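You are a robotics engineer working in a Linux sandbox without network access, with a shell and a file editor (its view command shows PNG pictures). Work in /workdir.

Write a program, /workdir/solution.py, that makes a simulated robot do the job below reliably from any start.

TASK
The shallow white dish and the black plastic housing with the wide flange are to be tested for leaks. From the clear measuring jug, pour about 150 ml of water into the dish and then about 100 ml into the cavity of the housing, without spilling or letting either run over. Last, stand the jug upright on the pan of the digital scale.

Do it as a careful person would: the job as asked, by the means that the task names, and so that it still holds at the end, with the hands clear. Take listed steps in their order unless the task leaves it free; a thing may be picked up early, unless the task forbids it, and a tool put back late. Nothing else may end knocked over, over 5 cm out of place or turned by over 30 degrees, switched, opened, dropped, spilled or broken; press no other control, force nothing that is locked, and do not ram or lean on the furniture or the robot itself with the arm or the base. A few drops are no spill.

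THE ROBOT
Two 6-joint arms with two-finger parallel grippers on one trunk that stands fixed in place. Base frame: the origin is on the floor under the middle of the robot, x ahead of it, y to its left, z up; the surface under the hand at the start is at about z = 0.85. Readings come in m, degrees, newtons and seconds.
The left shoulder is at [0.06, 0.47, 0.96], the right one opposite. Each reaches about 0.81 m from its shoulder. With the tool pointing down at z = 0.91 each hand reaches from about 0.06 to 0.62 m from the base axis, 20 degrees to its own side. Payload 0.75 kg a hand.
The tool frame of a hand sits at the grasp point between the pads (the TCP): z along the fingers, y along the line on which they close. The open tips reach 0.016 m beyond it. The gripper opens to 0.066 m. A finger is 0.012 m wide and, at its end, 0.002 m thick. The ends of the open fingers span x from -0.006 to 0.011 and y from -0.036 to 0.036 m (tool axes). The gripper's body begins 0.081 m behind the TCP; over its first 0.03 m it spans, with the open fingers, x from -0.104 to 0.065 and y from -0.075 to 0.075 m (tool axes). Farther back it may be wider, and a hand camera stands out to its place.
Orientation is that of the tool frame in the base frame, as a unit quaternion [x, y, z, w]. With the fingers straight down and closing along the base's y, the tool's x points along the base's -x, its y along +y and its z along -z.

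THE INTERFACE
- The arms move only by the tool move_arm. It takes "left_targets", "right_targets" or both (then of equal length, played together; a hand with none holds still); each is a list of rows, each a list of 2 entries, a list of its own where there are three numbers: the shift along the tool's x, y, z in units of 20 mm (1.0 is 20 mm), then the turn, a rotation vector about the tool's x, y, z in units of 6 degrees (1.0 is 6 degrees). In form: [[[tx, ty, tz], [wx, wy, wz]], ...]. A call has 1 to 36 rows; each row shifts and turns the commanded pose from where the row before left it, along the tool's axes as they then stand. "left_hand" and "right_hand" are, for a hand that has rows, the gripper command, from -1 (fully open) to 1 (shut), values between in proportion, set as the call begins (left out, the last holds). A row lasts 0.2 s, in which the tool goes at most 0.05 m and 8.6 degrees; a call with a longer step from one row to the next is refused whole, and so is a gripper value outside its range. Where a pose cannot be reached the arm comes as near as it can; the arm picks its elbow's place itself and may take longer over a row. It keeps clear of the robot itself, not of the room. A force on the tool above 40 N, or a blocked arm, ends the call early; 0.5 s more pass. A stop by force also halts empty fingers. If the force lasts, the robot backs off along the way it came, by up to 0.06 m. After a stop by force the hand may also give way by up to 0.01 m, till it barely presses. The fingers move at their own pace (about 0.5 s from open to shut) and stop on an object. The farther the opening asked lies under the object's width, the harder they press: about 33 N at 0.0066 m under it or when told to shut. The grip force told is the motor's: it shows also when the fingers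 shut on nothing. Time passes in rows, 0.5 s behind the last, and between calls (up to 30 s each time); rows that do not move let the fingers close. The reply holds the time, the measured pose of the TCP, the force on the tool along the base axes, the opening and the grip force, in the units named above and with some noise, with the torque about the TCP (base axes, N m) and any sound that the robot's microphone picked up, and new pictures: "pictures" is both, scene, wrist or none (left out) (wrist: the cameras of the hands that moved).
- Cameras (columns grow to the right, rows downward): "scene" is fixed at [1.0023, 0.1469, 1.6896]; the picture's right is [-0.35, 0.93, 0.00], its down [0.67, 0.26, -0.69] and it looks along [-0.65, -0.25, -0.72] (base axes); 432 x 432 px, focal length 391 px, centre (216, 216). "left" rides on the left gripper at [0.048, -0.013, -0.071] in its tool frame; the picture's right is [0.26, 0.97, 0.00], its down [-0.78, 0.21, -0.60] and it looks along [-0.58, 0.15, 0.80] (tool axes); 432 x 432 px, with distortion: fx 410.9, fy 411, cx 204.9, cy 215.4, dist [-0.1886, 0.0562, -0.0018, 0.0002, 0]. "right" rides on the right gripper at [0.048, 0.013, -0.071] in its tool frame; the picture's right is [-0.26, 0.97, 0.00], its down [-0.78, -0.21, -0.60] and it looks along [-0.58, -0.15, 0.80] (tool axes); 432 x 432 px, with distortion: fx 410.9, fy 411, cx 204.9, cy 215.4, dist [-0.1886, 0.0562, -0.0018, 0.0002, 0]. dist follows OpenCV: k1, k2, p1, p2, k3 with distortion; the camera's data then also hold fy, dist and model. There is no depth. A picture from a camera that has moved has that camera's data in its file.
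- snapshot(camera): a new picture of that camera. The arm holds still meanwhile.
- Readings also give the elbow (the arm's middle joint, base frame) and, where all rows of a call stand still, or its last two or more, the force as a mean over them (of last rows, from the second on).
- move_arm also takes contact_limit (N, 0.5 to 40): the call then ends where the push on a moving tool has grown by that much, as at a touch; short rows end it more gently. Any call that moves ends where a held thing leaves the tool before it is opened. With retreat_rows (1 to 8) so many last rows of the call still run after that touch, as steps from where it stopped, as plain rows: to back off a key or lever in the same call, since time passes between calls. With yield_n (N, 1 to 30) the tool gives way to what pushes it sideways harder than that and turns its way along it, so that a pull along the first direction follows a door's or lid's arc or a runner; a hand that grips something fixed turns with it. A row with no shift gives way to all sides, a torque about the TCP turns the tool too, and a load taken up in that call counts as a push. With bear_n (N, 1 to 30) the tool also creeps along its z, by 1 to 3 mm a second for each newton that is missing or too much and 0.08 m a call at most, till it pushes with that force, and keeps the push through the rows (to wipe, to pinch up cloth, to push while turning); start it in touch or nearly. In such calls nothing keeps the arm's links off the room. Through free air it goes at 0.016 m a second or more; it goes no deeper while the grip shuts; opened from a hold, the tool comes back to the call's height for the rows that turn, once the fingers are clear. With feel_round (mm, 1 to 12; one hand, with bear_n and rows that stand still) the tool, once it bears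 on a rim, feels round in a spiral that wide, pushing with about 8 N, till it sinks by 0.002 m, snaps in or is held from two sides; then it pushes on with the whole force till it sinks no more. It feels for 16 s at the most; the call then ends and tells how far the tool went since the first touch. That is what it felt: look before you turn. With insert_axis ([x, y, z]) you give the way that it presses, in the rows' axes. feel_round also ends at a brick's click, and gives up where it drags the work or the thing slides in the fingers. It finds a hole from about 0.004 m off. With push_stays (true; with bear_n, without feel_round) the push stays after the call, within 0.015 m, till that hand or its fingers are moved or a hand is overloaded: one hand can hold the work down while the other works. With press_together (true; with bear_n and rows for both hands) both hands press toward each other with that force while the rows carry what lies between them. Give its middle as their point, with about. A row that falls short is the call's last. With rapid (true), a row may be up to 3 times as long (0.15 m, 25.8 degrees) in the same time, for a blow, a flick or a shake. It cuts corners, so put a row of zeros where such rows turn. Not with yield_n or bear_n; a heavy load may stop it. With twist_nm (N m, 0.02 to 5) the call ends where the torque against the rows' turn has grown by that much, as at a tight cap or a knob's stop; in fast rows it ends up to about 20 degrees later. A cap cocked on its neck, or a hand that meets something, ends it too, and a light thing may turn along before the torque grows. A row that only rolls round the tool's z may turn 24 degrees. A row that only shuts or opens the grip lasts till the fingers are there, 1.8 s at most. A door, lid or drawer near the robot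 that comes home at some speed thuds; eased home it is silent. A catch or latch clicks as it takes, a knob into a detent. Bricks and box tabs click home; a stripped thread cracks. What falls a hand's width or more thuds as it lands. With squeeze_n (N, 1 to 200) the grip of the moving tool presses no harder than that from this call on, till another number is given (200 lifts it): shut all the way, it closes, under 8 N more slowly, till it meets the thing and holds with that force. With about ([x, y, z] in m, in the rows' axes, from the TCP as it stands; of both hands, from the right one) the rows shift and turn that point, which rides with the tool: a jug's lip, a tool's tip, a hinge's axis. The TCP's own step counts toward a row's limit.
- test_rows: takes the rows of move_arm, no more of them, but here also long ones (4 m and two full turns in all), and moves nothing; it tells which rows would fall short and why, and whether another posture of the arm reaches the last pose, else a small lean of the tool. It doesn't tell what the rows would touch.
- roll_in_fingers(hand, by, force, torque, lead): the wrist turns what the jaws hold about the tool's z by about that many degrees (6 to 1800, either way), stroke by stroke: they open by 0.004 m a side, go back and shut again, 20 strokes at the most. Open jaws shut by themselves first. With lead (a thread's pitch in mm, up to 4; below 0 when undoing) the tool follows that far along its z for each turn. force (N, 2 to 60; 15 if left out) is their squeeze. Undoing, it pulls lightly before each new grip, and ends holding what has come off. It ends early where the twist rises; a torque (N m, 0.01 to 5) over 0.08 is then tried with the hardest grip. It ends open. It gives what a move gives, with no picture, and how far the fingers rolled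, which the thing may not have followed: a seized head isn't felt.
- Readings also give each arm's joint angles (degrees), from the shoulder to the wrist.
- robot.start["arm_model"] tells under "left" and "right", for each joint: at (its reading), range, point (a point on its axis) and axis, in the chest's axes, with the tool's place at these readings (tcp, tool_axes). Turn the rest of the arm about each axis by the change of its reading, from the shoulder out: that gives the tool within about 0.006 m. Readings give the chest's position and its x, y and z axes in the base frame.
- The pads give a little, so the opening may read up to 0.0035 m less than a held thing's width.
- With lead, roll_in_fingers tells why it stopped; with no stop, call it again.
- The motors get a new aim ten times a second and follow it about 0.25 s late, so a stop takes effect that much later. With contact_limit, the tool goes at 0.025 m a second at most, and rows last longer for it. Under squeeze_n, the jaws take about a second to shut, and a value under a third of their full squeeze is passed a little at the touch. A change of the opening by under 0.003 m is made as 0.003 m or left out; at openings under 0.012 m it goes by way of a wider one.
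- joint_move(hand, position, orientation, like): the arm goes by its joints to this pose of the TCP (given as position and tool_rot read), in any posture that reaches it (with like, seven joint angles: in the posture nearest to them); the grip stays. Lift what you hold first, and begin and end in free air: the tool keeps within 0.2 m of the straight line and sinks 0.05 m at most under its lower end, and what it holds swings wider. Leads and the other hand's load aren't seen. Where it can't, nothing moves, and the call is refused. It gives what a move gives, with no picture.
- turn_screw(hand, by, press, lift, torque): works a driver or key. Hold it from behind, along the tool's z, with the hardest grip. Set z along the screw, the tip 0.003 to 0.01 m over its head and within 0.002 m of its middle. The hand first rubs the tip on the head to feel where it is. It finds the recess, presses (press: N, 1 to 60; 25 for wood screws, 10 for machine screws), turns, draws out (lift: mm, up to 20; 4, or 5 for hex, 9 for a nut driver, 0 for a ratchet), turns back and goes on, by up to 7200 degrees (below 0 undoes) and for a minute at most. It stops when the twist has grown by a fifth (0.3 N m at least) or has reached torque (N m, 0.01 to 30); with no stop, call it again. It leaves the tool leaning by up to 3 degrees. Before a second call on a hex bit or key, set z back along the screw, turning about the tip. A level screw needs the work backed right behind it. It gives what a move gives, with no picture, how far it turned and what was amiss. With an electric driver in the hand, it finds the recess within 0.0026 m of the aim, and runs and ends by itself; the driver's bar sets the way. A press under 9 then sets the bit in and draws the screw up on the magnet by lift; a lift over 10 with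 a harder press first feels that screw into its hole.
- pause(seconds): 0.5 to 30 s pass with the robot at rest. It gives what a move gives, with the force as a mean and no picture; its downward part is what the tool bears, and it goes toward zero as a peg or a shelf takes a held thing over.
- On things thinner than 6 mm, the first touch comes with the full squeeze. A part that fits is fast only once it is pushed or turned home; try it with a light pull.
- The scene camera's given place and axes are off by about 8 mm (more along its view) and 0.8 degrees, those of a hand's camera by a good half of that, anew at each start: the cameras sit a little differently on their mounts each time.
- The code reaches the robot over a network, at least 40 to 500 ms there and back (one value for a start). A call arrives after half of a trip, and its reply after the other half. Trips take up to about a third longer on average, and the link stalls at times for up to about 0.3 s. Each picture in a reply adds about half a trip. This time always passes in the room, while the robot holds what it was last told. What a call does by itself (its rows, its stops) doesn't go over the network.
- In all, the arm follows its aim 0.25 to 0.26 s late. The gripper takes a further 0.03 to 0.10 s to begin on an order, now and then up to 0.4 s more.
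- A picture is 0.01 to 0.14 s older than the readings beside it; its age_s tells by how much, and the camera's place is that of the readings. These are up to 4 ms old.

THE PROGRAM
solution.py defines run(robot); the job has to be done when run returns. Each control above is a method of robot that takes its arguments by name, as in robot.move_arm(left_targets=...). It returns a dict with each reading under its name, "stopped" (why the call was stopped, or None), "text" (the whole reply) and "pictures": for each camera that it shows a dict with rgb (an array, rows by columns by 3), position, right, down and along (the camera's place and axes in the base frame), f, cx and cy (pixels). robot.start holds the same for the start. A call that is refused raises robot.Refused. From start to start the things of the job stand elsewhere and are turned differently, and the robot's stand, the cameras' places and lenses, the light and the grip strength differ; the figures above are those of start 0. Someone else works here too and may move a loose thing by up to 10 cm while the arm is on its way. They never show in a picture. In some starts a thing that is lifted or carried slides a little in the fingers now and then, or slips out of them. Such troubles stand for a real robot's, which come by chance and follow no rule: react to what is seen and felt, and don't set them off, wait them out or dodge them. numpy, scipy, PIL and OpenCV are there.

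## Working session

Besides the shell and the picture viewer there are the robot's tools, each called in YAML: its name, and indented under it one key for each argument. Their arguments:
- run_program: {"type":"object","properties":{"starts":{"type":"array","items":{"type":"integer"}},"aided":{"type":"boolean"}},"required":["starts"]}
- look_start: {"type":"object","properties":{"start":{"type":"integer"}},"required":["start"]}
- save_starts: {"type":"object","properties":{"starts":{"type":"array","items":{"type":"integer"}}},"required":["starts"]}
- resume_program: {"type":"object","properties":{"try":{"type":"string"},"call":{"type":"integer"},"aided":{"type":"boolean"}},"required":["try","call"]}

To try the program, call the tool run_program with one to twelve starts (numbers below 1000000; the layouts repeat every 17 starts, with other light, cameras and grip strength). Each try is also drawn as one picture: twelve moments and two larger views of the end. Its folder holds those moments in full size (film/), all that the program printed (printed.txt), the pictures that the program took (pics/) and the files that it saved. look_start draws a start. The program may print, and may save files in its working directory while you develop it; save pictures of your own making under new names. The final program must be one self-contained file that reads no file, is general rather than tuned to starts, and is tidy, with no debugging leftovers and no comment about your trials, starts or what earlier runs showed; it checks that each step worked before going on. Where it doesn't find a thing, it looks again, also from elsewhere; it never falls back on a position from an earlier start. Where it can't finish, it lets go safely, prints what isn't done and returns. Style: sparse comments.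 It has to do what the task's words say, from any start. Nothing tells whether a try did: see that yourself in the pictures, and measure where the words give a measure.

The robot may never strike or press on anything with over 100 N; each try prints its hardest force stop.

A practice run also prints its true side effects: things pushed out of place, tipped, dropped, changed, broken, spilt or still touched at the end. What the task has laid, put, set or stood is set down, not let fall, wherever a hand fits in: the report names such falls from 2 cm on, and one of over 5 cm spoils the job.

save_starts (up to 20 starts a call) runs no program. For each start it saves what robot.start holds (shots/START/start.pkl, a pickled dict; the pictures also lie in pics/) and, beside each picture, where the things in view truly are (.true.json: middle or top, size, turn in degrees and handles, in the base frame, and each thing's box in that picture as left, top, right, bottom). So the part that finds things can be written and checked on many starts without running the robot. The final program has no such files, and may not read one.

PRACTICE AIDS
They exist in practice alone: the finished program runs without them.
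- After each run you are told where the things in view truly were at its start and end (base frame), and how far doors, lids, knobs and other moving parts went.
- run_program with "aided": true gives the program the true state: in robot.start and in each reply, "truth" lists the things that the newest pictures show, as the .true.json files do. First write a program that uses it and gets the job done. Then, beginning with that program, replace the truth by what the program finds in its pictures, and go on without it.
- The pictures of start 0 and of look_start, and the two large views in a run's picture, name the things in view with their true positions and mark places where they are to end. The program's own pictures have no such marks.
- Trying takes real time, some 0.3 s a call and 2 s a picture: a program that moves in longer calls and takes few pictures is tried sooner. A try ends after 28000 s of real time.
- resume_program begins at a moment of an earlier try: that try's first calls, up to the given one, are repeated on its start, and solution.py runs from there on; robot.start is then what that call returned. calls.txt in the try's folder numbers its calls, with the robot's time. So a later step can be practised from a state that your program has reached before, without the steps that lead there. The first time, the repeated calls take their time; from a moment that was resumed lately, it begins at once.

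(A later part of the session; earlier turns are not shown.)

```bash
cd /workdir; cut -c1-210 runs/009_start12/dbg.txt | grep -v "^  0 " | head -120
```

```text
  2   5.7    search right jug q [0.84, 0.56, 0.53] seen 0.82 off [13.  -6.4 -2.4] rot [ 1.4 -1.6 -9.9]
  2   5.7    water V 319.5 slope [ 0. -0.] sup [ 93.  75. 100.  83.]
  2   5.7 sight_jug (True, array([  4.6, -10.7]), 'z 844.7')
  5   9.5    search right jug q [0.54] seen 0.29 off [-2.3  1.   3.9] rot [ 0.1 -0.7  0.1]
  6   9.5    search scene jug q [0.75] seen 1.00 off [-7.9  4.3  4.9] rot [ 0.  -0.3  9.9]
  6   9.5 align_scene (array([-14. ,   3.8,   0. ]), [('jug', array([  4.6, -10.7])), ('scale', array([  6.9, -10.9])), ('dish', array([ 3.7, -8.2])), ('housing', array([ 10.1, -11.3]))])
 10  19.6 pick ('right', -42, 15) read tilt 3.2 w 0.0028 | true tilt 3 yawerr -10 liperr [-0.2 -7.6 12.8] footerr [0.9 6.9 8.6]
 14  29.1    search left jug q [0.73, 0.46] seen 1.00 off [-11.3   7.9   1.8] rot [  0.9   2.1 -10.6]
 14  29.1    water V 330.8 slope [-0.  -0.8] sup [72. 93. 69. 96.]
 14  29.1 measure V=330.8 read tilt 0.4 w 0.0028 | true tilt 1 yawerr -10 liperr [ 4.9 11.1  7.8] footerr [-6.4  5.5  7.3]
 17  36.0    search scene dish q [0.74, 0.65, 0.64] seen 1.00 off [ -9.7   6.3 -12. ] rot [-0.3 -0.3 -3.1]
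 17  36.0 sight_dish [ 3.7 -8.2] read tilt 51.2 w 0.0025 | true tilt 50 yawerr -15 liperr [15.4 18.   2.2] footerr [-17.1  -2.3  -1.1]
 20  48.3   TOP read tilt 64.7 w 0.0025 | true tilt 63 yawerr -20 liperr [24.  21.6  0.1] footerr [-28.8  -7.5  -4.5] mouth ahead/left [27.8 27.9] lipz 101 q [ 53.2  41.7  56.4 -72.8  86.2  56.2]
 21  50.9 pour course 130 tilt 65.1
 24  57.2    search left jug q [0.74, 0.51] seen 1.00 off [-10.5   5.8  -2.3] rot [-0.9  3.8 -9.9]
 24  57.2    water V 255.5 slope [1.8 1.2] sup [74. 85. 76. 96.]
 24  57.2 measure V=255.5 read tilt 0.3 w 0.0025 | true tilt 3 yawerr -9 liperr [ 1.1 10.2  3.4] footerr [-9.4  4.6  3.1]
 27  64.2    search scene dish q [0.79, 0.71, 0.71] seen 1.00 off [ -8.3   5.2 -10.4] rot [-0.3 -0.3 -0.3]
 27  64.2 sight_dish [ 3.7 -8.2] read tilt 54.6 w 0.0025 | true tilt 51 yawerr -14 liperr [13.4 15.5  2.4] footerr [-17.2  -2.5  -7.4]
 32  78.7   TOP read tilt 68.1 w 0.0028 | true tilt 62 yawerr -17 liperr [23.  16.6  0. ] footerr [-27.3 -12.2 -17. ] mouth ahead/left [31.  23.3] lipz 103 q [ 54.3  41.8  57.5 -76.3  87.4  57.7]
 33  81.5 pour course 130 tilt 68.7
 36  87.9    search left jug q [0.44, 0.41] seen 1.00 off [ -3.8 -16.3 -38.9] rot [-1.3  0.2 -7.6]
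 36  87.9    water V 80.5 slope [ 0.6 -2.4] sup [40. 50. 74. 11.]
 38  91.1    search left jug q [0.88, 0.87] seen 1.00 off [-10.1  10.3  -8.9] rot [ -3.2   5.2 -10.2]
 38  91.1    water V 256.3 slope [2.5 3.2] sup [87. 92. 97. 96.]
 38  91.1 measure V=256.3 read tilt 0.5 w 0.0025 | true tilt 5 yawerr -9 liperr [-0.8 10.1 -5.9] footerr [-11.3   5.3  -6.6]
 41  98.2    search scene dish q [0.83, 0.72, 0.72] seen 1.00 off [-7.2  4.3 -8.9] rot [-0.3 -0.3 -6.5]
 41  98.2 sight_dish [ 3.7 -8.2] read tilt 54.7 w 0.0025 | true tilt 47 yawerr -14 liperr [16.8  6.1 -4. ] footerr [-15.6  -9.7 -25. ]
 44 112.0   TOP read tilt 71.5 w 0.0025 | true tilt 64 yawerr -20 liperr [28.5  9.1 -5.1] footerr [-23.2 -20.9 -26. ] mouth ahead/left [40.6 29.2] lipz 78 q [ 54.9  44.8  56.8 -79.1  88.7  58.3]
 45 115.0 pour course 130 tilt 71.8
 49 123.6    search left jug q [0.4, 0.28] seen 1.00 off [-2.1 22.7  1.5] rot [-0.8  4.8 -8. ]
 49 123.6    water V 243.3 slope [ 0.7 -9.1] sup [45. 20. 85. 27.]
 51 126.7    search left jug q [0.51, 0.43] seen 1.00 off [-13.1  -2.2 -37. ] rot [-1.7  3.4 -4.7]
 51 126.7    water V 224.3 slope [-1.7  0.3] sup [54. 44. 90. 17.]
 53 130.6    search left jug q [0.4, 0.31] seen 1.00 off [-5.2 12.3 -7.1] rot [-0.9  4.8 -7.6]
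 53 130.6    water V 223.2 slope [4.3 5.3] sup [59. 92. 69. 88.]
 53 130.6 measure V=223.2 read tilt 0.3 w 0.0028 | true tilt 9 yawerr -9 liperr [ -4.3  11.5 -13.4] footerr [-14.1   6.3 -13.6]
 56 137.6    search scene dish q [0.84, 0.84, 0.76] seen 1.00 off [-7.8  4.4 -9.5] rot [-0.2 -0.4  2.9]
 56 137.6 sight_dish [ 3.7 -8.2] read tilt 56.6 w 0.0028 | true tilt 49 yawerr -14 liperr [16.8  6.  -3.9] footerr [-15.8 -10.9 -24.7]
 61 153.8   TOP read tilt 72.9 w 0.0025 | true tilt 65 yawerr -19 liperr [31.4 10.1 -4.3] footerr [-26.  -22.5 -26.3] mouth ahead/left [37.3 30.9] lipz 89 q [ 55.6  43.7  57.7 -80.6  89.2  58.7]
 62 156.8 pour course 130 tilt 74.0
 66 165.3    search left jug q [0.79, 0.78] seen 1.00 off [ -9.9   9.2 -25.8] rot [ -4.    5.4 -10.2]
 66 165.3    water V 213.0 slope [2.7 2.9] sup [ 79.  96.  93. 100.]
 66 165.3 measure V=213.0 read tilt 0.3 w 0.0028 | true tilt 6 yawerr -10 liperr [ -1.2  12.6 -20. ] footerr [-12.7   6.9 -20.4]
 69 172.2    search scene dish q [0.88, 0.79, 0.78] seen 1.00 off [-7.3  3.8 -8.6] rot [-0.2 -0.4  0.9]
 69 172.2 sight_dish [ 3.7 -8.2] read tilt 57.1 w 0.0025 | true tilt 48 yawerr -14 liperr [ 18.9  -0.5 -10.4] footerr [-13.5 -16.  -35.5]
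 74 189.0   TOP read tilt 74.9 w 0.0025 | true tilt 65 yawerr -19 liperr [34.7  2.4 -8.1] footerr [-21.8 -30.8 -35.5] mouth ahead/left [46.9 35.4] lipz 74 q [ 55.7  45.4  57.6 -82.4  89.7  59.8]
 75 192.2 pour course 130 tilt 75.7
 78 198.5    search left jug q [0.37, 0.33] seen 1.00 off [ -8.6  16.5 -20.6] rot [-2.5  3.5 -4.3]
 78 198.5    water V 206.7 slope [3.4 6.5] sup [ 80.  35. 100.  25.]
 78 198.5 measure V=206.7 read tilt 0.6 w 0.0025 | true tilt 12 yawerr -11 liperr [ -8.7  13.8 -25.7] footerr [-18.9   8.3 -25.8]
 81 205.5    search scene dish q [0.88, 0.79, 0.78] seen 1.00 off [-7.4  3.8 -8.8] rot [-0.2 -0.4 -1.8]
 81 205.5 sight_dish [ 3.7 -8.2] read tilt 57.3 w 0.0025 | true tilt 49 yawerr -14 liperr [ 20.4  -0.  -12.2] footerr [-14.1 -17.3 -35.2]
 84 220.5   TOP read tilt 76.5 w 0.0025 | true tilt 67 yawerr -22 liperr [32.2  1.5 -8.2] footerr [-20.8 -31.1 -34.5] mouth ahead/left [48.  32.2] lipz 59 q [ 56.   47.7  56.7 -83.4  90.7  59.7]
 85 223.7 pour course 130 tilt 76.8
 88 229.9    search left jug q [0.8, 0.38] seen 1.00 off [-10.4   9.3 -31.4] rot [ -7.6   8.  -10. ]
 88 229.9    water V 184.5 slope [5.5 8.8] sup [ 79.  96. 100.  96.]
 88 229.9 measure V=184.5 read tilt 0.6 w 0.0025 | true tilt 11 yawerr -11 liperr [ -7.5  13.  -25.3] footerr [-18.    7.7 -25.7]
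 92 240.1    down 5.0 of 10.0 foot 863.3 [0.819, 0.999]
 93 241.5    down 0.8 of 7.0 foot 863.2 [0.819, 0.998]
 94 242.9    down 1.1 of 7.0 foot 863.0 [0.819, 0.996]
 95 244.3    down 2.5 of 7.0 foot 861.4 [0.82, 0.992]
 96 245.6 STOPPED stopped in row 3 (right hand): the force on the tool passed its limit at 44 N (the readings are from after the stop); the commanded pose is now the measured one 
right_elbow: [0.0591, -0.365, 1.2471]
right joints allow a turn about the tool's z of: [70.0, -270.0]
chest position: [0.0, -0.0, 0.9601]
chest axes: [[1.0, 0.0, 0.0], [0.0, 1.0, 0.0], [0.0, 0.0, 1.0]]
stops so far: 1, the hardest at 44 N
stopped in row 3 (right hand): the force on the tool passed its limit at 44 N (the readings are from after the stop); the commanded pose is now the measured one
 96 245.6 lower FAILED the right arm was stopped (stopped in row 3 (right hand): the force on the tool passed its limit at 44 N (the readings are from after the stop); the commanded pose is now the measured one
 99 249.8    search scene housing q [0.98, 0.98, 0.42] seen 1.00 off [-85.3 279.8   1.3] rot [   0.2    0.1 -161.4]
 99 249.8 find ('housing', array([ 10. , -11.1]))
102 256.9    down 6.4 of 10.0 foot 859.5 [0.823, 0.992]
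103 258.3    down 0.7 of 7.0 foot 859.4 [0.822, 0.992]
104 259.7    down 0.6 of 7.0 foot 859.5 [0.822, 0.99]
105 261.1    down 1.0 of 7.0 foot 859.3 [0.823, 0.987]
106 262.5 STOPPED stopped in row 3 (right hand): the force on the tool passed its limit at 42 N (the readings are from after the stop); the commanded pose is now the measured one 
right_elbow: [0.0591, -0.3631, 1.247]
right joints allow a turn about the tool's z of: [70.0, -270.0]
chest position: [0.0, -0.0, 0.9601]
chest axes: [[1.0, 0.0, 0.0], [0.0, 1.0, 0.0], [0.0, 0.0, 1.0]]
stops so far: 2, the hardest at 44 N
stopped in row 3 (right hand): the force on the tool passed its limit at 42 N (the readings are from after the stop); the commanded pose is now the measured one
106 262.5 lower FAILED the right arm was stopped (stopped in row 3 (right hand): the force on the tool passed its limit at 42 N (the readings are from after the stop); the commanded pose is now the measured one
109 266.7    search scene housing q [0.99, 0.99, 0.99] seen 1.00 off [-85.3 280.    1.2] rot [   0.2   -0.1 -161.4]
109 266.7 find ('housing', array([ 10., -11.]))
111 271.8    down 10.7 of 10.8 foot 860.8 [0.83, 0.99]
112 273.2    down 2.8 of 10.0 foot 858.7 [0.827, 0.988]
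113 274.5    down 0.4 of 7.0 foot 859.1 [0.826, 0.987]
114 275.9    down 0.4 of 7.0 foot 859.4 [0.826, 0.987]
115 277.3    down 0.5 of 7.0 foot 859.7 [0.826, 0.985]
116 278.7    down 1.6 of 7.0 foot 858.5 [0.825, 0.983]
117 280.1 STOPPED stopped in row 3 (right hand): the force on the tool passed its limit at 43 N (the readings are from after the stop); the commanded pose is now the measured one 
right_elbow: [0.0601, -0.3679, 1.248]
right joints allow a turn about the tool's z of: [70.0, -270.0]
chest position: [0.0, -0.0, 0.9601]
chest axes: [[1.0, 0.0, 0.0], [0.0, 1.0, 0.0], [0.0, 0.0, 1.0]]
stops so far: 3, the hardest at 44 N
stopped in row 3 (right hand): the force on the tool passed its limit at 43 N (the readings are from after the stop); the commanded pose is now the measured one
117 280.1 lower FAILED the right arm was stopped (stopped in row 3 (right hand): the force on the tool passed its limit at 43 N (the readings are from after the stop); the commanded pose is now the measured one
120 284.2    search scene housing q [0.97, 0.97, 0.44] seen 1.00 off [-83.8 278.9   2.5] rot [   0.2    0.2 -162.7]
120 284.2 find ('housing', array([ 10.1, -11. ]))
123 291.0    down 8.1 of 10.0 foot 857.7 [0.827, 0.987]
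124 292.4    down 0.8 of 7.0 foot 857.4 [0.827, 0.985]
125 293.8    down 0.9 of 7.0 foot 857.2 [0.826, 0.984]
126 295.2    down 1.5 of 7.0 foot 856.3 [0.826, 0.982]
127 296.6    down 1.5 of 7.0 foot 855.4 [0.825, 0.982]
128 297.9 STOPPED stopped in row 3 (right hand): the force on the tool passed its limit at 43 N (the readings are from after the stop); the commanded pose is now the measured one ]
right_elbow: [0.06, -0.3611, 1.2462]
right joints allow a turn about the tool's z of: [70.0, -270.0]
chest position: [0.0, -0.0, 0.9601]
chest axes: [[1.0, 0.0, 0.0], [0.0, 1.0, 0.0], [0.0, 0.0, 1.0]]
stops so far: 4, the hardest at 44 N
stopped in row 3 (right hand): the force on the tool passed its limit at 43 N (the readings are from after the stop); the commanded pose is now the measured one
128 297.9 lower FAILED the right arm was stopped (stopped in row 3 (right hand): the force on the tool passed its limit at 43 N (the readings are from after the stop); the commanded pose is now the measured one
131 302.4    search scene housing q [0.99, 0.99, 0.44] seen 1.00 off [-83.7 278.8   2.6] rot [   0.2    0.1 -162. ]
131 302.4 find ('housing', array([ 10.2, -11.1]))
134 309.2    down 9.9 of 10.0 foot 855.2 [0.829, 0.987]
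135 310.6    down 2.3 of 7.0 foot 853.2 [0.827, 0.985]
135 310.6 lower foot 20.2 read tilt 0.9 w 0.0025 | true tilt 3 yawerr -11 liperr [  1.4  15.  -20.1] footerr [-10.    4.8 -19.2]
```

```bash
cd /workdir && cut -c1-200 runs/009_start5/dbg.txt | grep -v "^  0 " | head -40; tail -8 runs/009_start5/dbg.txt | cut -c1-200; ls runs/009_start5/pics | grep png | tr '\n' ' '
```

```text
  3   9.9    search right jug q [0.84, 0.66, 0.42] seen 0.89 off [-9.   4.4 -0.5] rot [-0.2 -2.3 -2.2]
  3   9.9    water V 343.4 slope [0. 0.] sup [ 92.   0. 100.  50.]
  3   9.9 sight_jug (True, array([ 3.9, 11.8]), 'z 848.9')
  6  13.5    search right jug q [0.55] seen 0.33 off [ 4.  -3.9  0. ] rot [-0.2 -1.6 -0.8]
  7  13.5    search scene jug q [0.83] seen 1.00 off [-11.2 -12.5 -21.4] rot [ 0.2 -0.1  2.3]
  7  13.5 align_scene (array([13.3, -6.4,  0. ]), [('jug', array([ 3.9, 11.8])), ('scale', array([5.8, 4.8])), ('dish', array([-2. ,  5.4])), ('housing', array([ 9. , -4.1]))])
 11  23.2 pick ('right', 42, 15) read tilt 3.1 w 0.0036 | true tilt 3 yawerr -10 liperr [9.2 0.6 6.6] footerr [3.5 5.2 4.5]
 16  39.3    search left jug q [0.37, 0.2] seen 1.00 off [-43.1 -25.1   5.8] rot [-1.4 -3.4 11.7]
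 16  39.3    water V 306.0 slope [-1.7 -8.8] sup [38. 64. 86.  8.]
 18  42.2    search left jug q [0.4, 0.35] seen 0.97 off [-22.5  21.3  29.3] rot [  0.4  -1.8 -10.5]
 18  42.2    water V 244.8 slope [-1.8 -1.1] sup [42. 35. 26. 29.]
 20  47.3    search left jug q [0.63, 0.38] seen 1.00 off [ 14.2 -11.3  40. ] rot [  1.4  -8.  -28.1]
 20  47.3    water V 347.4 slope [-3.8  1.7] sup [63. 89. 93. 95.]
 20  47.3 measure V=347.4 read tilt 0.2 w 0.0027 | true tilt 4 yawerr -11 liperr [ 2.2 -3.7 -4. ] footerr [-5.6  7.4 -4.1]
 23  54.0    search scene dish q [0.99, 0.97, 0.97] seen 1.00 off [-11.2  -0.  -15.2] rot [-0.1 -0.1 -2. ]
 23  54.0 sight_dish [-2.   5.4] read tilt 50.7 w 0.0027 | true tilt 51 yawerr -18 liperr [-30.1  -4.1  -2.3] footerr [17.2 13.6 -1.5]
 28  68.4   TOP read tilt 63.5 w 0.0027 | true tilt 64 yawerr -25 liperr [-30.2  -4.5  -1.2] footerr [19.6 14.1  0.2] mouth ahead/left [25.6 50.5] lipz 123 q [ 26.1  33.7  66.2  73.7  75.8 -57.3]
 29  70.9 pour course 300 tilt 64.2
 33  81.9    search left jug q [0.81, 0.81] seen 1.00 off [-27.5   0.5  17. ] rot [ -0.   -2.8 -11.8]
 33  81.9    water V 247.4 slope [ 2.9 -1.4] sup [ 78.  89.  79. 100.]
 33  81.9 measure V=247.4 read tilt 0.4 w 0.0027 | true tilt 5 yawerr -12 liperr [ 8.4 -6.4 -9.2] footerr [-0.8  5.6 -9. ]
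 36  88.7    search scene dish q [0.99, 0.96, 0.94] seen 1.00 off [-11.5  -0.  -15.4] rot [-0.  -0.1  1. ]
 36  88.7 sight_dish [-2.   5.4] read tilt 55.0 w 0.0027 | true tilt 49 yawerr -17 liperr [-33.   -6.2   2.5] footerr [ 14.3   8.5 -13.9]
 41 101.7   TOP read tilt 66.0 w 0.0027 | true tilt 60 yawerr -24 liperr [-32.5  -7.8   3.1] footerr [ 15.3  10.5 -13.7] mouth ahead/left [24.  55.3] lipz 118 q [ 25.5  34.5  67.7  76.3  76.9 -59.1]
 42 104.0 pour course 300 tilt 66.6
 45 110.3    search left jug q [0.89, 0.89] seen 1.00 off [-30.7   1.   10.3] rot [  4.    2.8 -13. ]
 45 110.3    water V 238.7 slope [ 7. -2.] sup [89. 89. 64. 67.]
 45 110.3 measure V=238.7 read tilt 0.3 w 0.0027 | true tilt 11 yawerr -12 liperr [ 16.7  -6.1 -15.9] footerr [  7.4   6.  -15.6]
 48 117.3    search scene dish q [0.99, 0.99, 0.97] seen 1.00 off [-11.5  -0.  -15.5] rot [-0.  -0.1  1.1]
 48 117.3 sight_dish [-2.   5.4] read tilt 55.7 w 0.0027 | true tilt 48 yawerr -16 liperr [-34.5  -6.8   0.9] footerr [ 12.6   6.5 -20.1]
 53 131.6   TOP read tilt 68.0 w 0.0027 | true tilt 59 yawerr -24 liperr [-33.2  -9.2   4.6] footerr [ 14.1   9.  -20.7] mouth ahead/left [22.5 56.5] lipz 116 q [ 24.9  34.7  68.7  78.6  77.4 -60.6]
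 54 134.1 pour course 300 tilt 68.6
 57 140.4    search left jug q [0.86, 0.86] seen 1.00 off [-30.8   0.9   6.1] rot [  4.8   2.6 -12.7]
 57 140.4    water V 240.0 slope [ 8.  -3.8] sup [86. 85. 59. 71.]
 57 140.4 measure V=240.0 read tilt 0.4 w 0.0027 | true tilt 12 yawerr -11 liperr [ 17.2  -5.  -20.6] footerr [  8.2   5.9 -20.1]
 60 147.2    search scene dish q [1.0, 0.99, 0.99] seen 1.00 off [ -7.   -0.1 -10.9] rot [-0.   0.2  0.2]
 60 147.2 sight_dish [-2.   5.4] read tilt 55.8 w 0.0027 | true tilt 47 yawerr -16 liperr [-33.   -5.7  -0.3] footerr [ 11.5   6.2 -24.3]
 65 161.7   TOP read tilt 70.1 w 0.0027 | true tilt 61 yawerr -24 liperr [-37.2  -7.3   2.8] footerr [ 13.7  13.  -22.5] mouth ahead/left [26.6 62.1] lipz 101 q [ 24.6  36.2  69.2  80.5  78.6 -61.8]
 66 164.4 pour course 300 tilt 70.4
 69 170.7    search left jug q [0.87, 0.49] seen 1.00 off [-30.4   0.8   6.1] rot [  5.    2.9 -12.3]
163 374.8    down 4.6 of 7.0 foot 862.6 [0.819, 0.995]
164 376.1 STOPPED stopped in row 3 (right hand): the force on the tool passed its limit at 40 N (the readings are from after the stop); the commanded pose is now the measured one right_elbow: [0.0859,
right joints allow a turn about the tool's z of: [270.0, -70.0]
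chest position: [0.0, -0.0003, 0.96]
chest axes: [[1.0, 0.0, 0.0], [0.0, 1.0, 0.0], [0.0, 0.0, 1.0]]
stops so far: 1, the hardest at 40 N
stopped in row 3 (right hand): the force on the tool passed its limit at 40 N (the readings are from after the stop); the commanded pose is now the measured one
164 376.1 lower FAILED the right arm was stopped (stopped in row 3 (right hand): the force on the tool passed its limit at 40 N (the readings are from after the stop); the commanded pose is now the me
000_left.png 000_right.png 000_scene.png 004_right.png 008_right.png 009_scene.png 021_left.png 023_left.png 026_left.png 030_scene.png 043_left.png 047_scene.png 058_left.png 062_scene.png 073_left.png 077_scene.png 088_left.png 091_scene.png 102_left.png 104_left.png 106_left.png 111_scene.png 115_left.png 117_left.png 120_left.png 124_scene.png 127_left.png 129_left.png 132_left.png 136_scene.png 139_left.png 141_left.png 144_left.png 148_scene.png 151_left.png 153_left.png 155_left.png 160_scene.png 163_left.png 166_scene.png 172_left.png 175_left.png 177_left.png 181_scene.png 
```

```bash
cd /workdir && wc -l src/*.py dev/*.py && cat src/a_geometry.py src/b_vision.py
```

```text
  103 src/a_geometry.py
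  133 src/b2_things.py
  210 src/b_vision.py
  102 src/c_arms.py
  186 src/d_planning.py
  492 src/e_job.py
   46 dev/aid.py
   86 dev/base.py
   59 dev/calj.py
   68 dev/calj2.py
   35 dev/cam.py
   23 dev/e1.py
   24 dev/e2.py
   33 dev/e3.py
   25 dev/e4.py
   25 dev/e5.py
   81 dev/e6.py
   70 dev/fake.py
   33 dev/lib.py
   89 dev/log.py
   13 dev/mont.py
 1936 total
"""Pour 150 ml into the dish and 100 ml into the housing, then stand the jug on the scale."""
import itertools
from dataclasses import dataclass, field

import cv2
import numpy as np
from scipy.ndimage import gaussian_filter1d, map_coordinates
from scipy.spatial.transform import Rotation

inv = np.linalg.inv
norm = np.linalg.norm

TABLE = 0.85


# ---------------------------------------------------------------- geometry

def turn(vector):
    return Rotation.from_rotvec(np.asarray(vector, float)).as_matrix()


def turn_of(rotation):
    return Rotation.from_matrix(rotation).as_rotvec()


def about_axis(axis, degrees):
    c, s = np.cos(np.radians(degrees)), np.sin(np.radians(degrees))
    i, j = (axis + 1) % 3, (axis + 2) % 3
    rotation = np.zeros(np.shape(degrees) + (3, 3))
    rotation[..., axis, axis] = 1
    rotation[..., i, i], rotation[..., i, j], rotation[..., j, i], rotation[..., j, j] = c, -s, s, c
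    return rotation


def rot_x(degrees):
    return about_axis(0, degrees)


def rot_y(degrees):
    return about_axis(1, degrees)


def rot_z(degrees):
    return about_axis(2, degrees)


def frame(rotation=np.eye(3), origin=(0, 0, 0)):
    pose = np.zeros(np.broadcast_shapes(np.shape(rotation)[:-2], np.shape(origin)[:-1]) + (4, 4))
    pose[..., :3, :3], pose[..., :3, 3], pose[..., 3, 3] = rotation, origin, 1
    return pose


def apply(pose, points):
    origin = pose[..., :3, 3] if np.ndim(points) == 1 else pose[..., None, :3, 3]
    return np.asarray(points) @ np.swapaxes(pose[..., :3, :3], -1, -2) + origin


def shifted(pose, shift):
    return frame(pose[..., :3, :3], pose[..., :3, 3] + shift)


def unit(vectors):
    vectors = np.asarray(vectors, float)
    return vectors / np.maximum(norm(vectors, axis=-1, keepdims=True), 1e-12)


def wrap(degrees):
    return (degrees + 180) % 360 - 180


def heading(vector):
    return np.degrees(np.arctan2(vector[1], vector[0]))


def toward(degrees):
    return rot_z(degrees)[..., 0]


def angle_between(a, b):
    return np.degrees(np.arccos(np.clip(unit(a) @ unit(b), -1, 1)))


def distance(a, b):
    """Shift (m) and turn (degrees) between two poses."""
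    return norm(a[:3, 3] - b[:3, 3]), np.degrees(norm(turn_of(a[:3, :3].T @ b[:3, :3])))


def blend(a, b, share):
    share = np.asarray(share)[..., None]
    rotation = a[:3, :3] @ turn(share * turn_of(a[:3, :3].T @ b[:3, :3]))
    return frame(rotation, a[:3, 3] + share * (b[:3, 3] - a[:3, 3]))


def camera_axes(right, down, along):
    u, _, vt = np.linalg.svd(np.array([right, down, along], float).T)
    return u @ vt


def circle(radius, z, count=64):
    angle = np.linspace(0, 2 * np.pi, count, endpoint=False)
    return np.c_[radius * np.cos(angle), radius * np.sin(angle), z + 0 * angle]


# ---------------------------------------------------------------- pictures

RIDGE, BRIGHT, DARK, EDGE = range(4)
DIRECTIONS = 16

# Where a hand's open fingers stand in its own picture.
FINGERS = {
    "right": [[(0, 215), (70, 165), (95, 215), (60, 432), (0, 432)],
              [(335, 105), (432, 120), (432, 370), (335, 165)]],
    "left": [[(0, 120), (85, 98), (85, 160), (0, 340)],
             [(345, 160), (432, 222), (432, 432), (360, 432), (320, 205)]],
}


class View:
    """A picture with its camera model. The pose is the one that the robot reads."""

    def __init__(self, picture, camera, shrink=1):
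        self.picture, self.camera = picture, camera
        self.pose = frame(camera_axes(picture["right"], picture["down"], picture["along"]),
                          picture["position"])
        self.focal = np.array([picture["f"], picture.get("fy", picture["f"])]) / shrink
        self.centre = np.array([picture["cx"], picture["cy"]]) / shrink - 0.5
        self.dist = np.asarray(picture.get("dist", np.zeros(5)), float)
        gray = np.asarray(picture["rgb"], np.float32).mean(2)
        gray = cv2.resize(gray, None, fx=1 / shrink, fy=1 / shrink,
                          interpolation=cv2.INTER_AREA if shrink >= 1 else cv2.INTER_LINEAR)
        self.gray = np.log(gray + 0.25 * np.median(gray) + 3)
        self.free = np.zeros(gray.shape, np.uint8)
        self.free[3:-3, 3:-3] = 1
        for outline in FINGERS.get(camera, []):
            cv2.fillPoly(self.free, [np.divide(outline, shrink).astype(np.int32)], 0)
        self._strips, self._maps = {}, {}

    def scaled(self, pixel, away):
        """The picture resampled so that a pixel is about that wide at that distance."""
        wanted = pixel * self.picture["f"] / away
        return View(self.picture, self.camera, min((0.5, 0.75, 1, 1.5, 2), key=lambda k: abs(np.log(k / wanted))))

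    def project(self, points):
        depth = np.maximum(points[..., 2], 1e-3)
        x, y = points[..., 0] / depth, points[..., 1] / depth
        r2 = np.minimum(x * x + y * y, 1.5)
        k1, k2, p1, p2, k3 = self.dist
        gain = 1 + r2 * (k1 + r2 * (k2 + r2 * k3))
        return np.stack([x * gain + 2 * p1 * x * y + p2 * (r2 + 2 * x * x),
                         y * gain + p1 * (r2 + 2 * y * y) + 2 * p2 * x * y], -1) * self.focal + self.centre

    def pixels(self, uv):
        """Rows, columns and whether the scene can be seen there."""
        height, width = self.free.shape
        col = np.clip(np.rint(uv[..., 0]), 0, width - 1).astype(int)
        row = np.clip(np.rint(uv[..., 1]), 0, height - 1).astype(int)
        return row, col, self.free[row, col] > 0

    def outline(self, points, tangents):
        """Picture points, tangents and outward normals of a loop given in camera axes."""
        uv = self.project(points)
        along = unit(self.project(points + 1e-4 * tangents) - uv)
        return uv, along, np.stack([-along[..., 1], along[..., 0]], -1)

    def strip(self, direction, offset):
        """Brightness averaged along a short line that lies offset pixels out in that direction."""
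        if direction >= DIRECTIONS // 2:
            direction, offset = direction - DIRECTIONS // 2, -offset
        if (direction, offset) not in self._strips:
            y, x = np.mgrid[-6:7, -6:7].astype(np.float32)
            c, s = toward(360 * direction / DIRECTIONS)[:2]
            kernel = np.exp(-0.5 * ((c * x + s * y - offset) / 0.9) ** 2 - 0.5 * ((c * y - s * x) / 2.8) ** 2)
            self._strips[direction, offset] = cv2.filter2D(self.gray, -1, kernel / kernel.sum())
        return self._strips[direction, offset]

    def evidence(self, kind, contrast, slack):
        """For each direction, how much each pixel looks like a contour of that kind."""
        if (kind, contrast, slack) not in self._maps:
            if kind == RIDGE:
                maps = [self.strip(d, 0) - np.maximum(self.strip(d, -3), self.strip(d, 3)) for d in range(DIRECTIONS)]
            else:
                maps = [polarised(self.strip(d, -1.5) - self.strip(d, 1.5), kind) for d in range(DIRECTIONS)]
            maps = np.maximum(maps, 0)
            maps = np.maximum(maps - np.roll(maps, DIRECTIONS // 4, 0), 0) * (maps >= 0.75 * maps.max(0))
            maps = maps / (maps + contrast)
            disc = cv2.getStructuringElement(cv2.MORPH_ELLIPSE, (2 * slack + 1,) * 2)
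            maps = np.array([cv2.dilate(m, disc) for m in maps])
            self._maps[kind, contrast, slack] = maps - cv2.blur(maps.mean(0), (21, 21))
        return self._maps[kind, contrast, slack]


def polarised(step, kind):
    return {BRIGHT: step, DARK: -step, EDGE: np.abs(step)}[kind]


class Contour:
    """The shown part of a loop that runs anticlockwise round what is bright or dark."""

    def __init__(self, loop, kind, contrast, shown=slice(None)):
        self.points = loop[shown]
        self.tangents = unit(np.roll(loop, -1, 0) - np.roll(loop, 1, 0))[shown]
        self.kind, self.contrast = kind, contrast


def scan(view, contours, poses, slack=3):
    """Score the contours at many poses (base frame) at once."""
    if len(poses) > 8000:
        return np.concatenate([scan(view, contours, poses[i:i + 8000], slack) for i in range(0, len(poses), 8000)])
    poses = (inv(view.pose) @ poses).astype(np.float32)
    total, seen, whole = 0, 0, 0
    for contour in contours:
        uv, _, normal = view.outline(apply(poses, contour.points),
                                     contour.tangents @ np.swapaxes(poses[..., :3, :3], -1, -2))
        direction = np.rint(np.arctan2(normal[..., 1], normal[..., 0]) * DIRECTIONS / (2 * np.pi))
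        row, col, visible = view.pixels(uv)
        value = view.evidence(contour.kind, contour.contrast, slack)[direction.astype(int) % DIRECTIONS, row, col]
        total, seen, whole = total + (value * visible).sum(-1), seen + visible.sum(-1), whole + len(contour.points)
    return 2 * total / (seen + whole)


def match(view, contour, pose, reach):
    """The nearest fitting edge along each point's normal: place, normal, trust, visibility, offset."""
    uv, along, normal = view.outline(apply(pose, contour.points), contour.tangents @ pose[:3, :3].T)
    offsets = np.arange(-reach - 6, reach + 6.01, 0.5)
    grid = (uv[:, None, None] + offsets[None, :, None, None] * normal[:, None, None]
            + np.arange(-2.5, 2.6, 1.25)[None, None, :, None] * along[:, None, None])
    profile = map_coordinates(view.gray, [grid[..., 1], grid[..., 0]], order=1, mode="nearest").mean(2)
    if contour.kind == RIDGE:
        profile = gaussian_filter1d(profile, 1.8, axis=1)
        contrast = profile - np.maximum(np.roll(profile, 7, 1), np.roll(profile, -7, 1))
        sharp = 2 * profile - np.roll(profile, 4, 1) - np.roll(profile, -4, 1)
    else:
        sharp = contrast = polarised(-5 * gaussian_filter1d(profile, 1.8, axis=1, order=1), contour.kind)
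    peak = (sharp >= np.roll(sharp, 1, 1)) & (sharp > np.roll(sharp, -1, 1)) & (np.abs(offsets) <= reach)
    strength = np.maximum(contrast, 0) * peak
    strength = strength / (strength + contour.contrast)
    best = np.argmax(strength * np.exp(-0.4 * (offsets / reach) ** 2), 1).clip(1, len(offsets) - 2)
    index = np.arange(len(uv))
    before, at, after = (sharp[index, best + k] for k in (-1, 0, 1))
    offset = offsets[best] + np.clip(0.25 * (after - before) / np.maximum(2 * at - before - after, 1e-9), -0.25, 0.25)
    visible = view.pixels(uv)[2]
    trust = np.clip((strength[index, best] - 0.2) / 0.3, 0, 1) * visible
    return uv + offset[:, None] * normal, normal, trust, visible, offset


@dataclass
class Sighting:
    """A fitted thing. Its pose is in the base frame as the camera's own arm reads it."""
    view: View
    pose: np.ndarray
    shape: np.ndarray
    support: np.ndarray
    seen: np.ndarray

    @property
    def quality(self):
        return np.mean(self.support) * np.sqrt(self.seen[0])


def refine(view, model, pose, prior, tilt_sd, height_sd=0.05, yaw_sd=30.0, shape=(), shape_sd=(),
           reaches=(6, 4, 3, 2, 1.5), tolerance=1.1):
    """Fit the pose and the shape numbers of model(eye, *shape) to the picture's edges."""
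    to_camera = inv(view.pose)
    shape = first = np.array(shape, float)
    sd = np.r_[np.radians([tilt_sd, tilt_sd, yaw_sd]), 0.05, 0.05, height_sd, shape_sd]

    def moved(step):
        return frame(turn(step[:3]) @ pose[:3, :3], pose[:3, 3] + step[3:6]), shape + step[6:]

    for reach in reaches:
        eye = apply(inv(pose), view.pose[:3, 3])
        contours = model(eye, *shape)
        found = [match(view, contour, to_camera @ pose, reach) for contour in contours]
        targets, normals, weights = (np.concatenate([f[k] for f in found]) for k in range(3))

        def misfit(step):
            at, numbers = moved(step)
            points = np.vstack([c.points for c in (model(eye, *numbers) if step[6:].any() else contours)])
            return np.sum((view.project(apply(to_camera @ at, points)) - targets) * normals, 1)

        step = np.zeros(len(sd))
        error = misfit(step)
        slopes = np.array([(misfit(1e-5 * axis) - error) / 1e-5 for axis in np.eye(len(sd))]).T
        strain = np.r_[turn_of(pose[:3, :3] @ prior[:3, :3].T), pose[:3, 3] - prior[:3, 3], shape - first]
        for softness in (1.0, 0.6, 0.4, 0.3, 0.3):
            robust = weights / (1 + ((error + slopes @ step) / (softness * reach + 0.3)) ** 2) ** 2
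            information = slopes.T @ (robust[:, None] * slopes) + np.diag(sd ** -2.0)
            step = -np.linalg.solve(information, slopes.T @ (robust * error) + strain / sd ** 2)
        pose, shape = moved(step)
    support, seen = [], []
    for contour in model(apply(inv(pose), view.pose[:3, 3]), *shape):
        _, _, trust, visible, offset = match(view, contour, to_camera @ pose, tolerance + 1.5)
        support.append(trust @ (np.abs(offset) < tolerance) / max(visible.sum(), 1))
        seen.append(visible.sum() / max(len(visible), 1))
    return Sighting(view, pose, shape, np.array(support), np.array(seen))


def grid(*axes):
    return np.stack(np.meshgrid(*axes, indexing="ij"), -1).reshape(-1, len(axes))


def around(half, step):
    count = int(np.ceil(half / step - 1e-9))
    return step * np.arange(-count, count + 1)


def peaks(scores, places, count, apart):
    """Indices of the best scores that lie apart from each other."""
    scores, chosen = scores.copy(), []
    while len(chosen) < count and np.isfinite(scores.max()):
        chosen.append(np.argmax(scores))
        scores[norm(places - places[chosen[-1]], axis=1) < apart] = -np.inf
    return chosen
```

```bash
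cd /workdir && cat src/b2_things.py src/c_arms.py
```

```text
# ---------------------------------------------------------------- things

RIM, LIP = np.array([0, 0, 0.144]), np.array([-0.071, 0, 0.144])
FLOOR, FLOOR_RADIUS, TAPER = 0.003, 0.0487, 0.068
PAN = np.array([0, 0.018, 0.018])
FLANGE = frame(rot_y(14.3), [0, 0, 0.076])
RING = circle(1.0, 0.0, 72)
SPOUT = 0.0116 * np.exp(-(np.arccos(-RING[:, 0]) / 0.3) ** 2)
RIM_LINE = RING * (0.059 + SPOUT)[:, None] + RIM


def ring(radius, z):
    return RING * radius + [0, 0, z]


def rectangle(x, y, z, corner, count):
    """A loop of evenly spaced points with half sides x and y."""
    arcs = circle(corner, z, 32)
    arcs[:, :2] += np.sign(circle(1, 0, 32) @ rot_z(-1))[:, :2] * [x - corner, y - corner]
    arcs = np.vstack([arcs, arcs[:1]])
    length = np.r_[0, np.cumsum(norm(np.diff(arcs, axis=0), axis=1))]
    at = (np.arange(count) + 0.5) / count * length[-1]
    return np.stack([np.interp(at, length, column) for column in arcs.T], 1)


def facing(eye):
    return RING[:, :2] @ unit(eye[:2])


def rim_contours(eye):
    return [Contour(RIM_LINE, RIDGE, 0.025)]


def water_contours(eye, level, slope_x=0.0, slope_y=0.0):
    z = level + (FLOOR_RADIUS + TAPER * (level - FLOOR)) * (RING[:, :2] @ [slope_x, slope_y])
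    edge = RING * (FLOOR_RADIUS + TAPER * (z - FLOOR))[:, None] + np.outer(z, [0, 0, 1])
    return [Contour(edge, BRIGHT, 0.025, facing(eye) < -0.3), Contour(edge, DARK, 0.025, facing(eye) > 0.5)]


def floor_contours(eye):
    return [Contour(ring(FLOOR_RADIUS, FLOOR), BRIGHT, 0.025, facing(eye) > 0.4)]


def jug_contours(eye, *water):
    return rim_contours(eye) + floor_contours(eye) + water_contours(eye, *water)


def dish_contours(eye):
    wall_shows = RING[:, :2] @ eye[:2] - 0.094 > 0.27 * (eye[2] - 0.022)
    return [Contour(np.where(wall_shows[:, None], ring(0.088, 0), ring(0.094, 0.022)), BRIGHT, 0.3)]


def housing_contours(eye, every=1):
    return [Contour(apply(FLANGE, ring(0.039, -0.005)[::every]), DARK, 0.12),
            Contour(apply(FLANGE, ring(0.0657, 0)[::every]), BRIGHT, 0.06)]


def scale_contours(eye):
    return [Contour(rectangle(0.085, 0.11, 0.018, 0.015, 72), BRIGHT, 0.15),
            Contour(circle(0.009, 0.018, 16) + [0.055, -0.086, 0], DARK, 0.15)]


@dataclass(eq=False)
class Kind:
    """How a thing is looked for: a rough outline with its yaws, then its contours with theirs."""
    name: str
    outline: list
    rough_yaws: range
    contours: object
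    yaws: range
    radius: float
    top: float
    pixel: float
    tolerance: float
    sure: float


JUG = Kind("jug", [Contour(circle(0.06, RIM[2], 24), RIDGE, 0.025)], range(1),
           rim_contours, range(0, 360, 8), 0.105, 0.146, 0.0007, 1.2, 0.62)
DISH = Kind("dish", [Contour(circle(0.093, 0.018, 24), BRIGHT, 0.3)], range(1),
            dish_contours, range(1), 0.095, 0.022, 0.0026, 2.0, 0.55)
HOUSING = Kind("housing", housing_contours(None, 4), range(0, 360, 45),
               housing_contours, range(0, 360, 15), 0.085, 0.1, 0.002, 1.5, 0.6)
SCALE = Kind("scale", [Contour(rectangle(0.085, 0.11, 0.018, 0.015, 24), BRIGHT, 0.15)], range(0, 180, 10),
             scale_contours, range(0, 360, 5), 0.135, 0.02, 0.0026, 1.3, 0.65)


def volume_at(level):
    """Millilitres in the jug with the water that high on its axis."""
    radius = FLOOR_RADIUS + TAPER * (level - FLOOR)
    return 1e6 * np.pi * (radius ** 3 - FLOOR_RADIUS ** 3) / (3 * TAPER)


def search(view, kind, guess, half, count=3, yaws=None):
    """Fits of a thing within half (x, y, z) of a guessed pose, best first."""
    eye, fixed = view.pose[:3, 3], view.camera == "scene"
    away = norm(apply(guess, [0, 0, kind.top]) - eye)
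    view = view.scaled(kind.pixel, away)
    step = 4.5 * away / view.focal[0]
    deep = 18 * step * away
    cells = grid(around(half[0], step), around(half[1], step), around(0 if fixed else half[2], deep), kind.rough_yaws)
    scores = scan(view, kind.outline, shifted(guess @ frame(rot_z(cells[:, 3])), cells[:, :3]))
    near = grid(around(step, step / 2), around(step, step / 2), around(0 if fixed else deep / 2, deep / 2),
                yaws or kind.yaws)
    found = []
    for index in peaks(scores, cells[:, :2], count, 0.02):
        rough = shifted(guess, cells[index, :3])
        ray = unit(apply(rough, [0, 0, kind.top]) - eye)
        poses = shifted(rough @ frame(rot_z(near[:, 3])), near[:, :3] * [1, 1, 0] + near[:, 2:3] * ray)
        scores = scan(view, kind.contours(apply(inv(rough), eye)), poses, 2)
        fits = [refine(view, kind.contours, poses[i], poses[i], *((0.5, 0.01) if fixed else (3.0, 0.03)),
                       tolerance=kind.tolerance) for i in peaks(scores, toward(near[:, 3]), 4, 0.3)]
        found.append(max(fits, key=lambda fit: fit.quality))
    return sorted(found, key=lambda fit: -fit.quality)


def fit_water(rim, slope_sd):
    """From a fitted rim, the whole jug with its level and the slope of the water in it."""
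    view, eye = rim.view, apply(inv(rim.pose), rim.view.pose[:3, 3])
    leans = grid(around(3, 0.5), around(3, 0.5))
    poses = rim.pose @ frame(rot_x(leans[:, 0]) @ rot_y(leans[:, 1]), RIM) @ frame(origin=-RIM)
    levels = np.arange(FLOOR + 0.002, 0.085, 0.0015)
    floor = scan(view, floor_contours(eye), poses, 1) - 0.005 * np.sum(leans ** 2, 1)
    water = np.array([scan(view, water_contours(eye, level), poses, 1) for level in levels])
    cells = grid(levels / 0.0015, around(3, 0.5) * 2, around(3, 0.5) * 2)
    fits = []
    for index in peaks((water + floor).ravel(), cells, 3, 2.5):
        level, lean = divmod(index, len(poses))
        fits.append(refine(view, jug_contours, poses[lean], rim.pose, 3.0, shape=(levels[level], 0, 0),
                           shape_sd=(0.01, slope_sd, slope_sd), reaches=(4, 3, 2, 2, 1.5, 1.5)))
    return max(fits, key=lambda fit: fit.support.sum())


# ---------------------------------------------------------------- arms

SHOULDER = {"left": np.array([0.06, 0.47, 0.96]), "right": np.array([0.06, -0.47, 0.96])}
UPPER_ARM, FOREARM, HAND, ELBOW_BEND = 0.3059, 0.3, 0.2, 11.31
LOWEST = np.array([-175, -104, 2, -175, 0, -175.0])
HIGHEST = np.array([175, 70, 178, 175, 126, 175.0])
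DOWN = np.diag([-1.0, 1, -1])
CAMERA = {
    side: frame(camera_axes([0.256 * s, 0.967, 0], [-0.776, 0.206 * s, -0.596], [-0.576, 0.153 * s, 0.803]),
                [0.048, -0.013 * s, -0.071])
    for side, s in (("left", 1), ("right", -1))}


class Failure(Exception):
    """A step could not be done."""


class Setback(Failure):
    """A step went wrong in a way that a fresh attempt may mend."""


def joints(side, poses):
    """Joint angles for tool poses, the six angles being NaN out of reach."""
    wrist = poses[..., :3, 3] - HAND * poses[..., :3, 2] - SHOULDER[side]
    out, far = norm(wrist[..., :2], axis=-1), norm(wrist, axis=-1)
    with np.errstate(invalid="ignore"):
        lift = np.arccos((UPPER_ARM ** 2 + far ** 2 - FOREARM ** 2) / (2 * UPPER_ARM * far))
        bend = np.arccos((far ** 2 - UPPER_ARM ** 2 - FOREARM ** 2) / (2 * UPPER_ARM * FOREARM))
    swing = np.degrees(np.arctan2(wrist[..., 1], wrist[..., 0]))
    upper, bend = np.degrees(np.arctan2(out, wrist[..., 2]) - lift), np.degrees(bend)
    rest = np.swapaxes(rot_z(swing) @ rot_y(upper + bend), -1, -2) @ poses[..., :3, :3]
    hand = np.degrees([np.arctan2(rest[..., 1, 2], rest[..., 0, 2]), np.arccos(np.clip(rest[..., 2, 2], -1, 1)),
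                       np.arctan2(rest[..., 2, 1], -rest[..., 2, 0])])
    return np.stack([swing, upper - ELBOW_BEND, bend + ELBOW_BEND, *hand], -1)


def links(side, q):
    """Elbow, wrist and tool pose for joint angles."""
    swing = rot_z(q[..., 0])
    forearm = swing @ rot_y(q[..., 1] + q[..., 2])
    elbow = SHOULDER[side] + UPPER_ARM * (swing @ rot_y(q[..., 1] + ELBOW_BEND))[..., 2]
    wrist = elbow + FOREARM * forearm[..., 2]
    rotation = forearm @ rot_z(q[..., 3]) @ rot_y(q[..., 4]) @ rot_z(q[..., 5])
    return elbow, wrist, frame(rotation, wrist + HAND * rotation[..., 2])


def leeway(q):
    """Degrees left before a joint's end, a stretched elbow or a straight wrist."""
    room = np.minimum(q - LOWEST - [0, 0, 33, 0, 10, 0], HIGHEST - q)
    return np.nan_to_num(room.min(-1), nan=-99)


def eased(a, b, speed, turning):
    """Poses from a to b, a row apart, that start and end gently."""
    shift, angle = distance(a, b)
    count = int(np.ceil(1.5 * max(shift / speed, angle / turning, 1e-6)))
    share = np.arange(1, count + 1) / count
    return blend(a, b, share * share * (3 - 2 * share))


class Arm:
    def __init__(self, robot, side):
        self.robot, self.side = robot, side
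        self.read(robot.start)
        self.aim = self.pose.copy()

    def read(self, reply):
        self.pose = frame(Rotation.from_quat(reply[self.side + "_tool_rot"]).as_matrix(),
                          reply[self.side + "_position"])
        self.width = reply[self.side + "_gripper_width"]

    def follow(self, poses, **options):
        """Command the poses, one row each."""
        poses = list(poses)
        while poses:
            rows = []
            for pose in poses[:36]:
                step = inv(self.aim) @ pose
                rows.append([(step[:3, 3] / 0.02).tolist(), (np.degrees(turn_of(step[:3, :3])) / 6).tolist()])
                self.aim = pose
            poses = poses[36:]
            reply = self.robot.move_arm(**{self.side + "_targets": rows}, **options)
            self.read(reply)
            if reply["stopped"] or "out of reach" in reply["text"] or distance(self.aim, self.pose)[0] > 0.045:
                self.aim = self.pose.copy()
                raise Setback(f"the {self.side} arm was stopped ({reply['stopped'] or 'out of reach'})")

    def line(self, goal, speed=0.02, turning=5.0, **options):
        self.follow(eased(self.aim, goal, speed, turning), **options)

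    def settle(self, goal, within=0.0015, degrees=0.6, tries=3):
        """Lead the soft joints until the readings agree with the goal."""
        for _ in range(tries):
            shift, angle = distance(self.pose, goal)
            if shift < within and angle < degrees:
                break
            self.line(self.aim @ inv(self.pose) @ goal, 0.008, 2.0)

    def grip(self, opening):
        self.follow([self.aim] * 4, **{self.side + "_hand": 1 - opening / 0.033})
```

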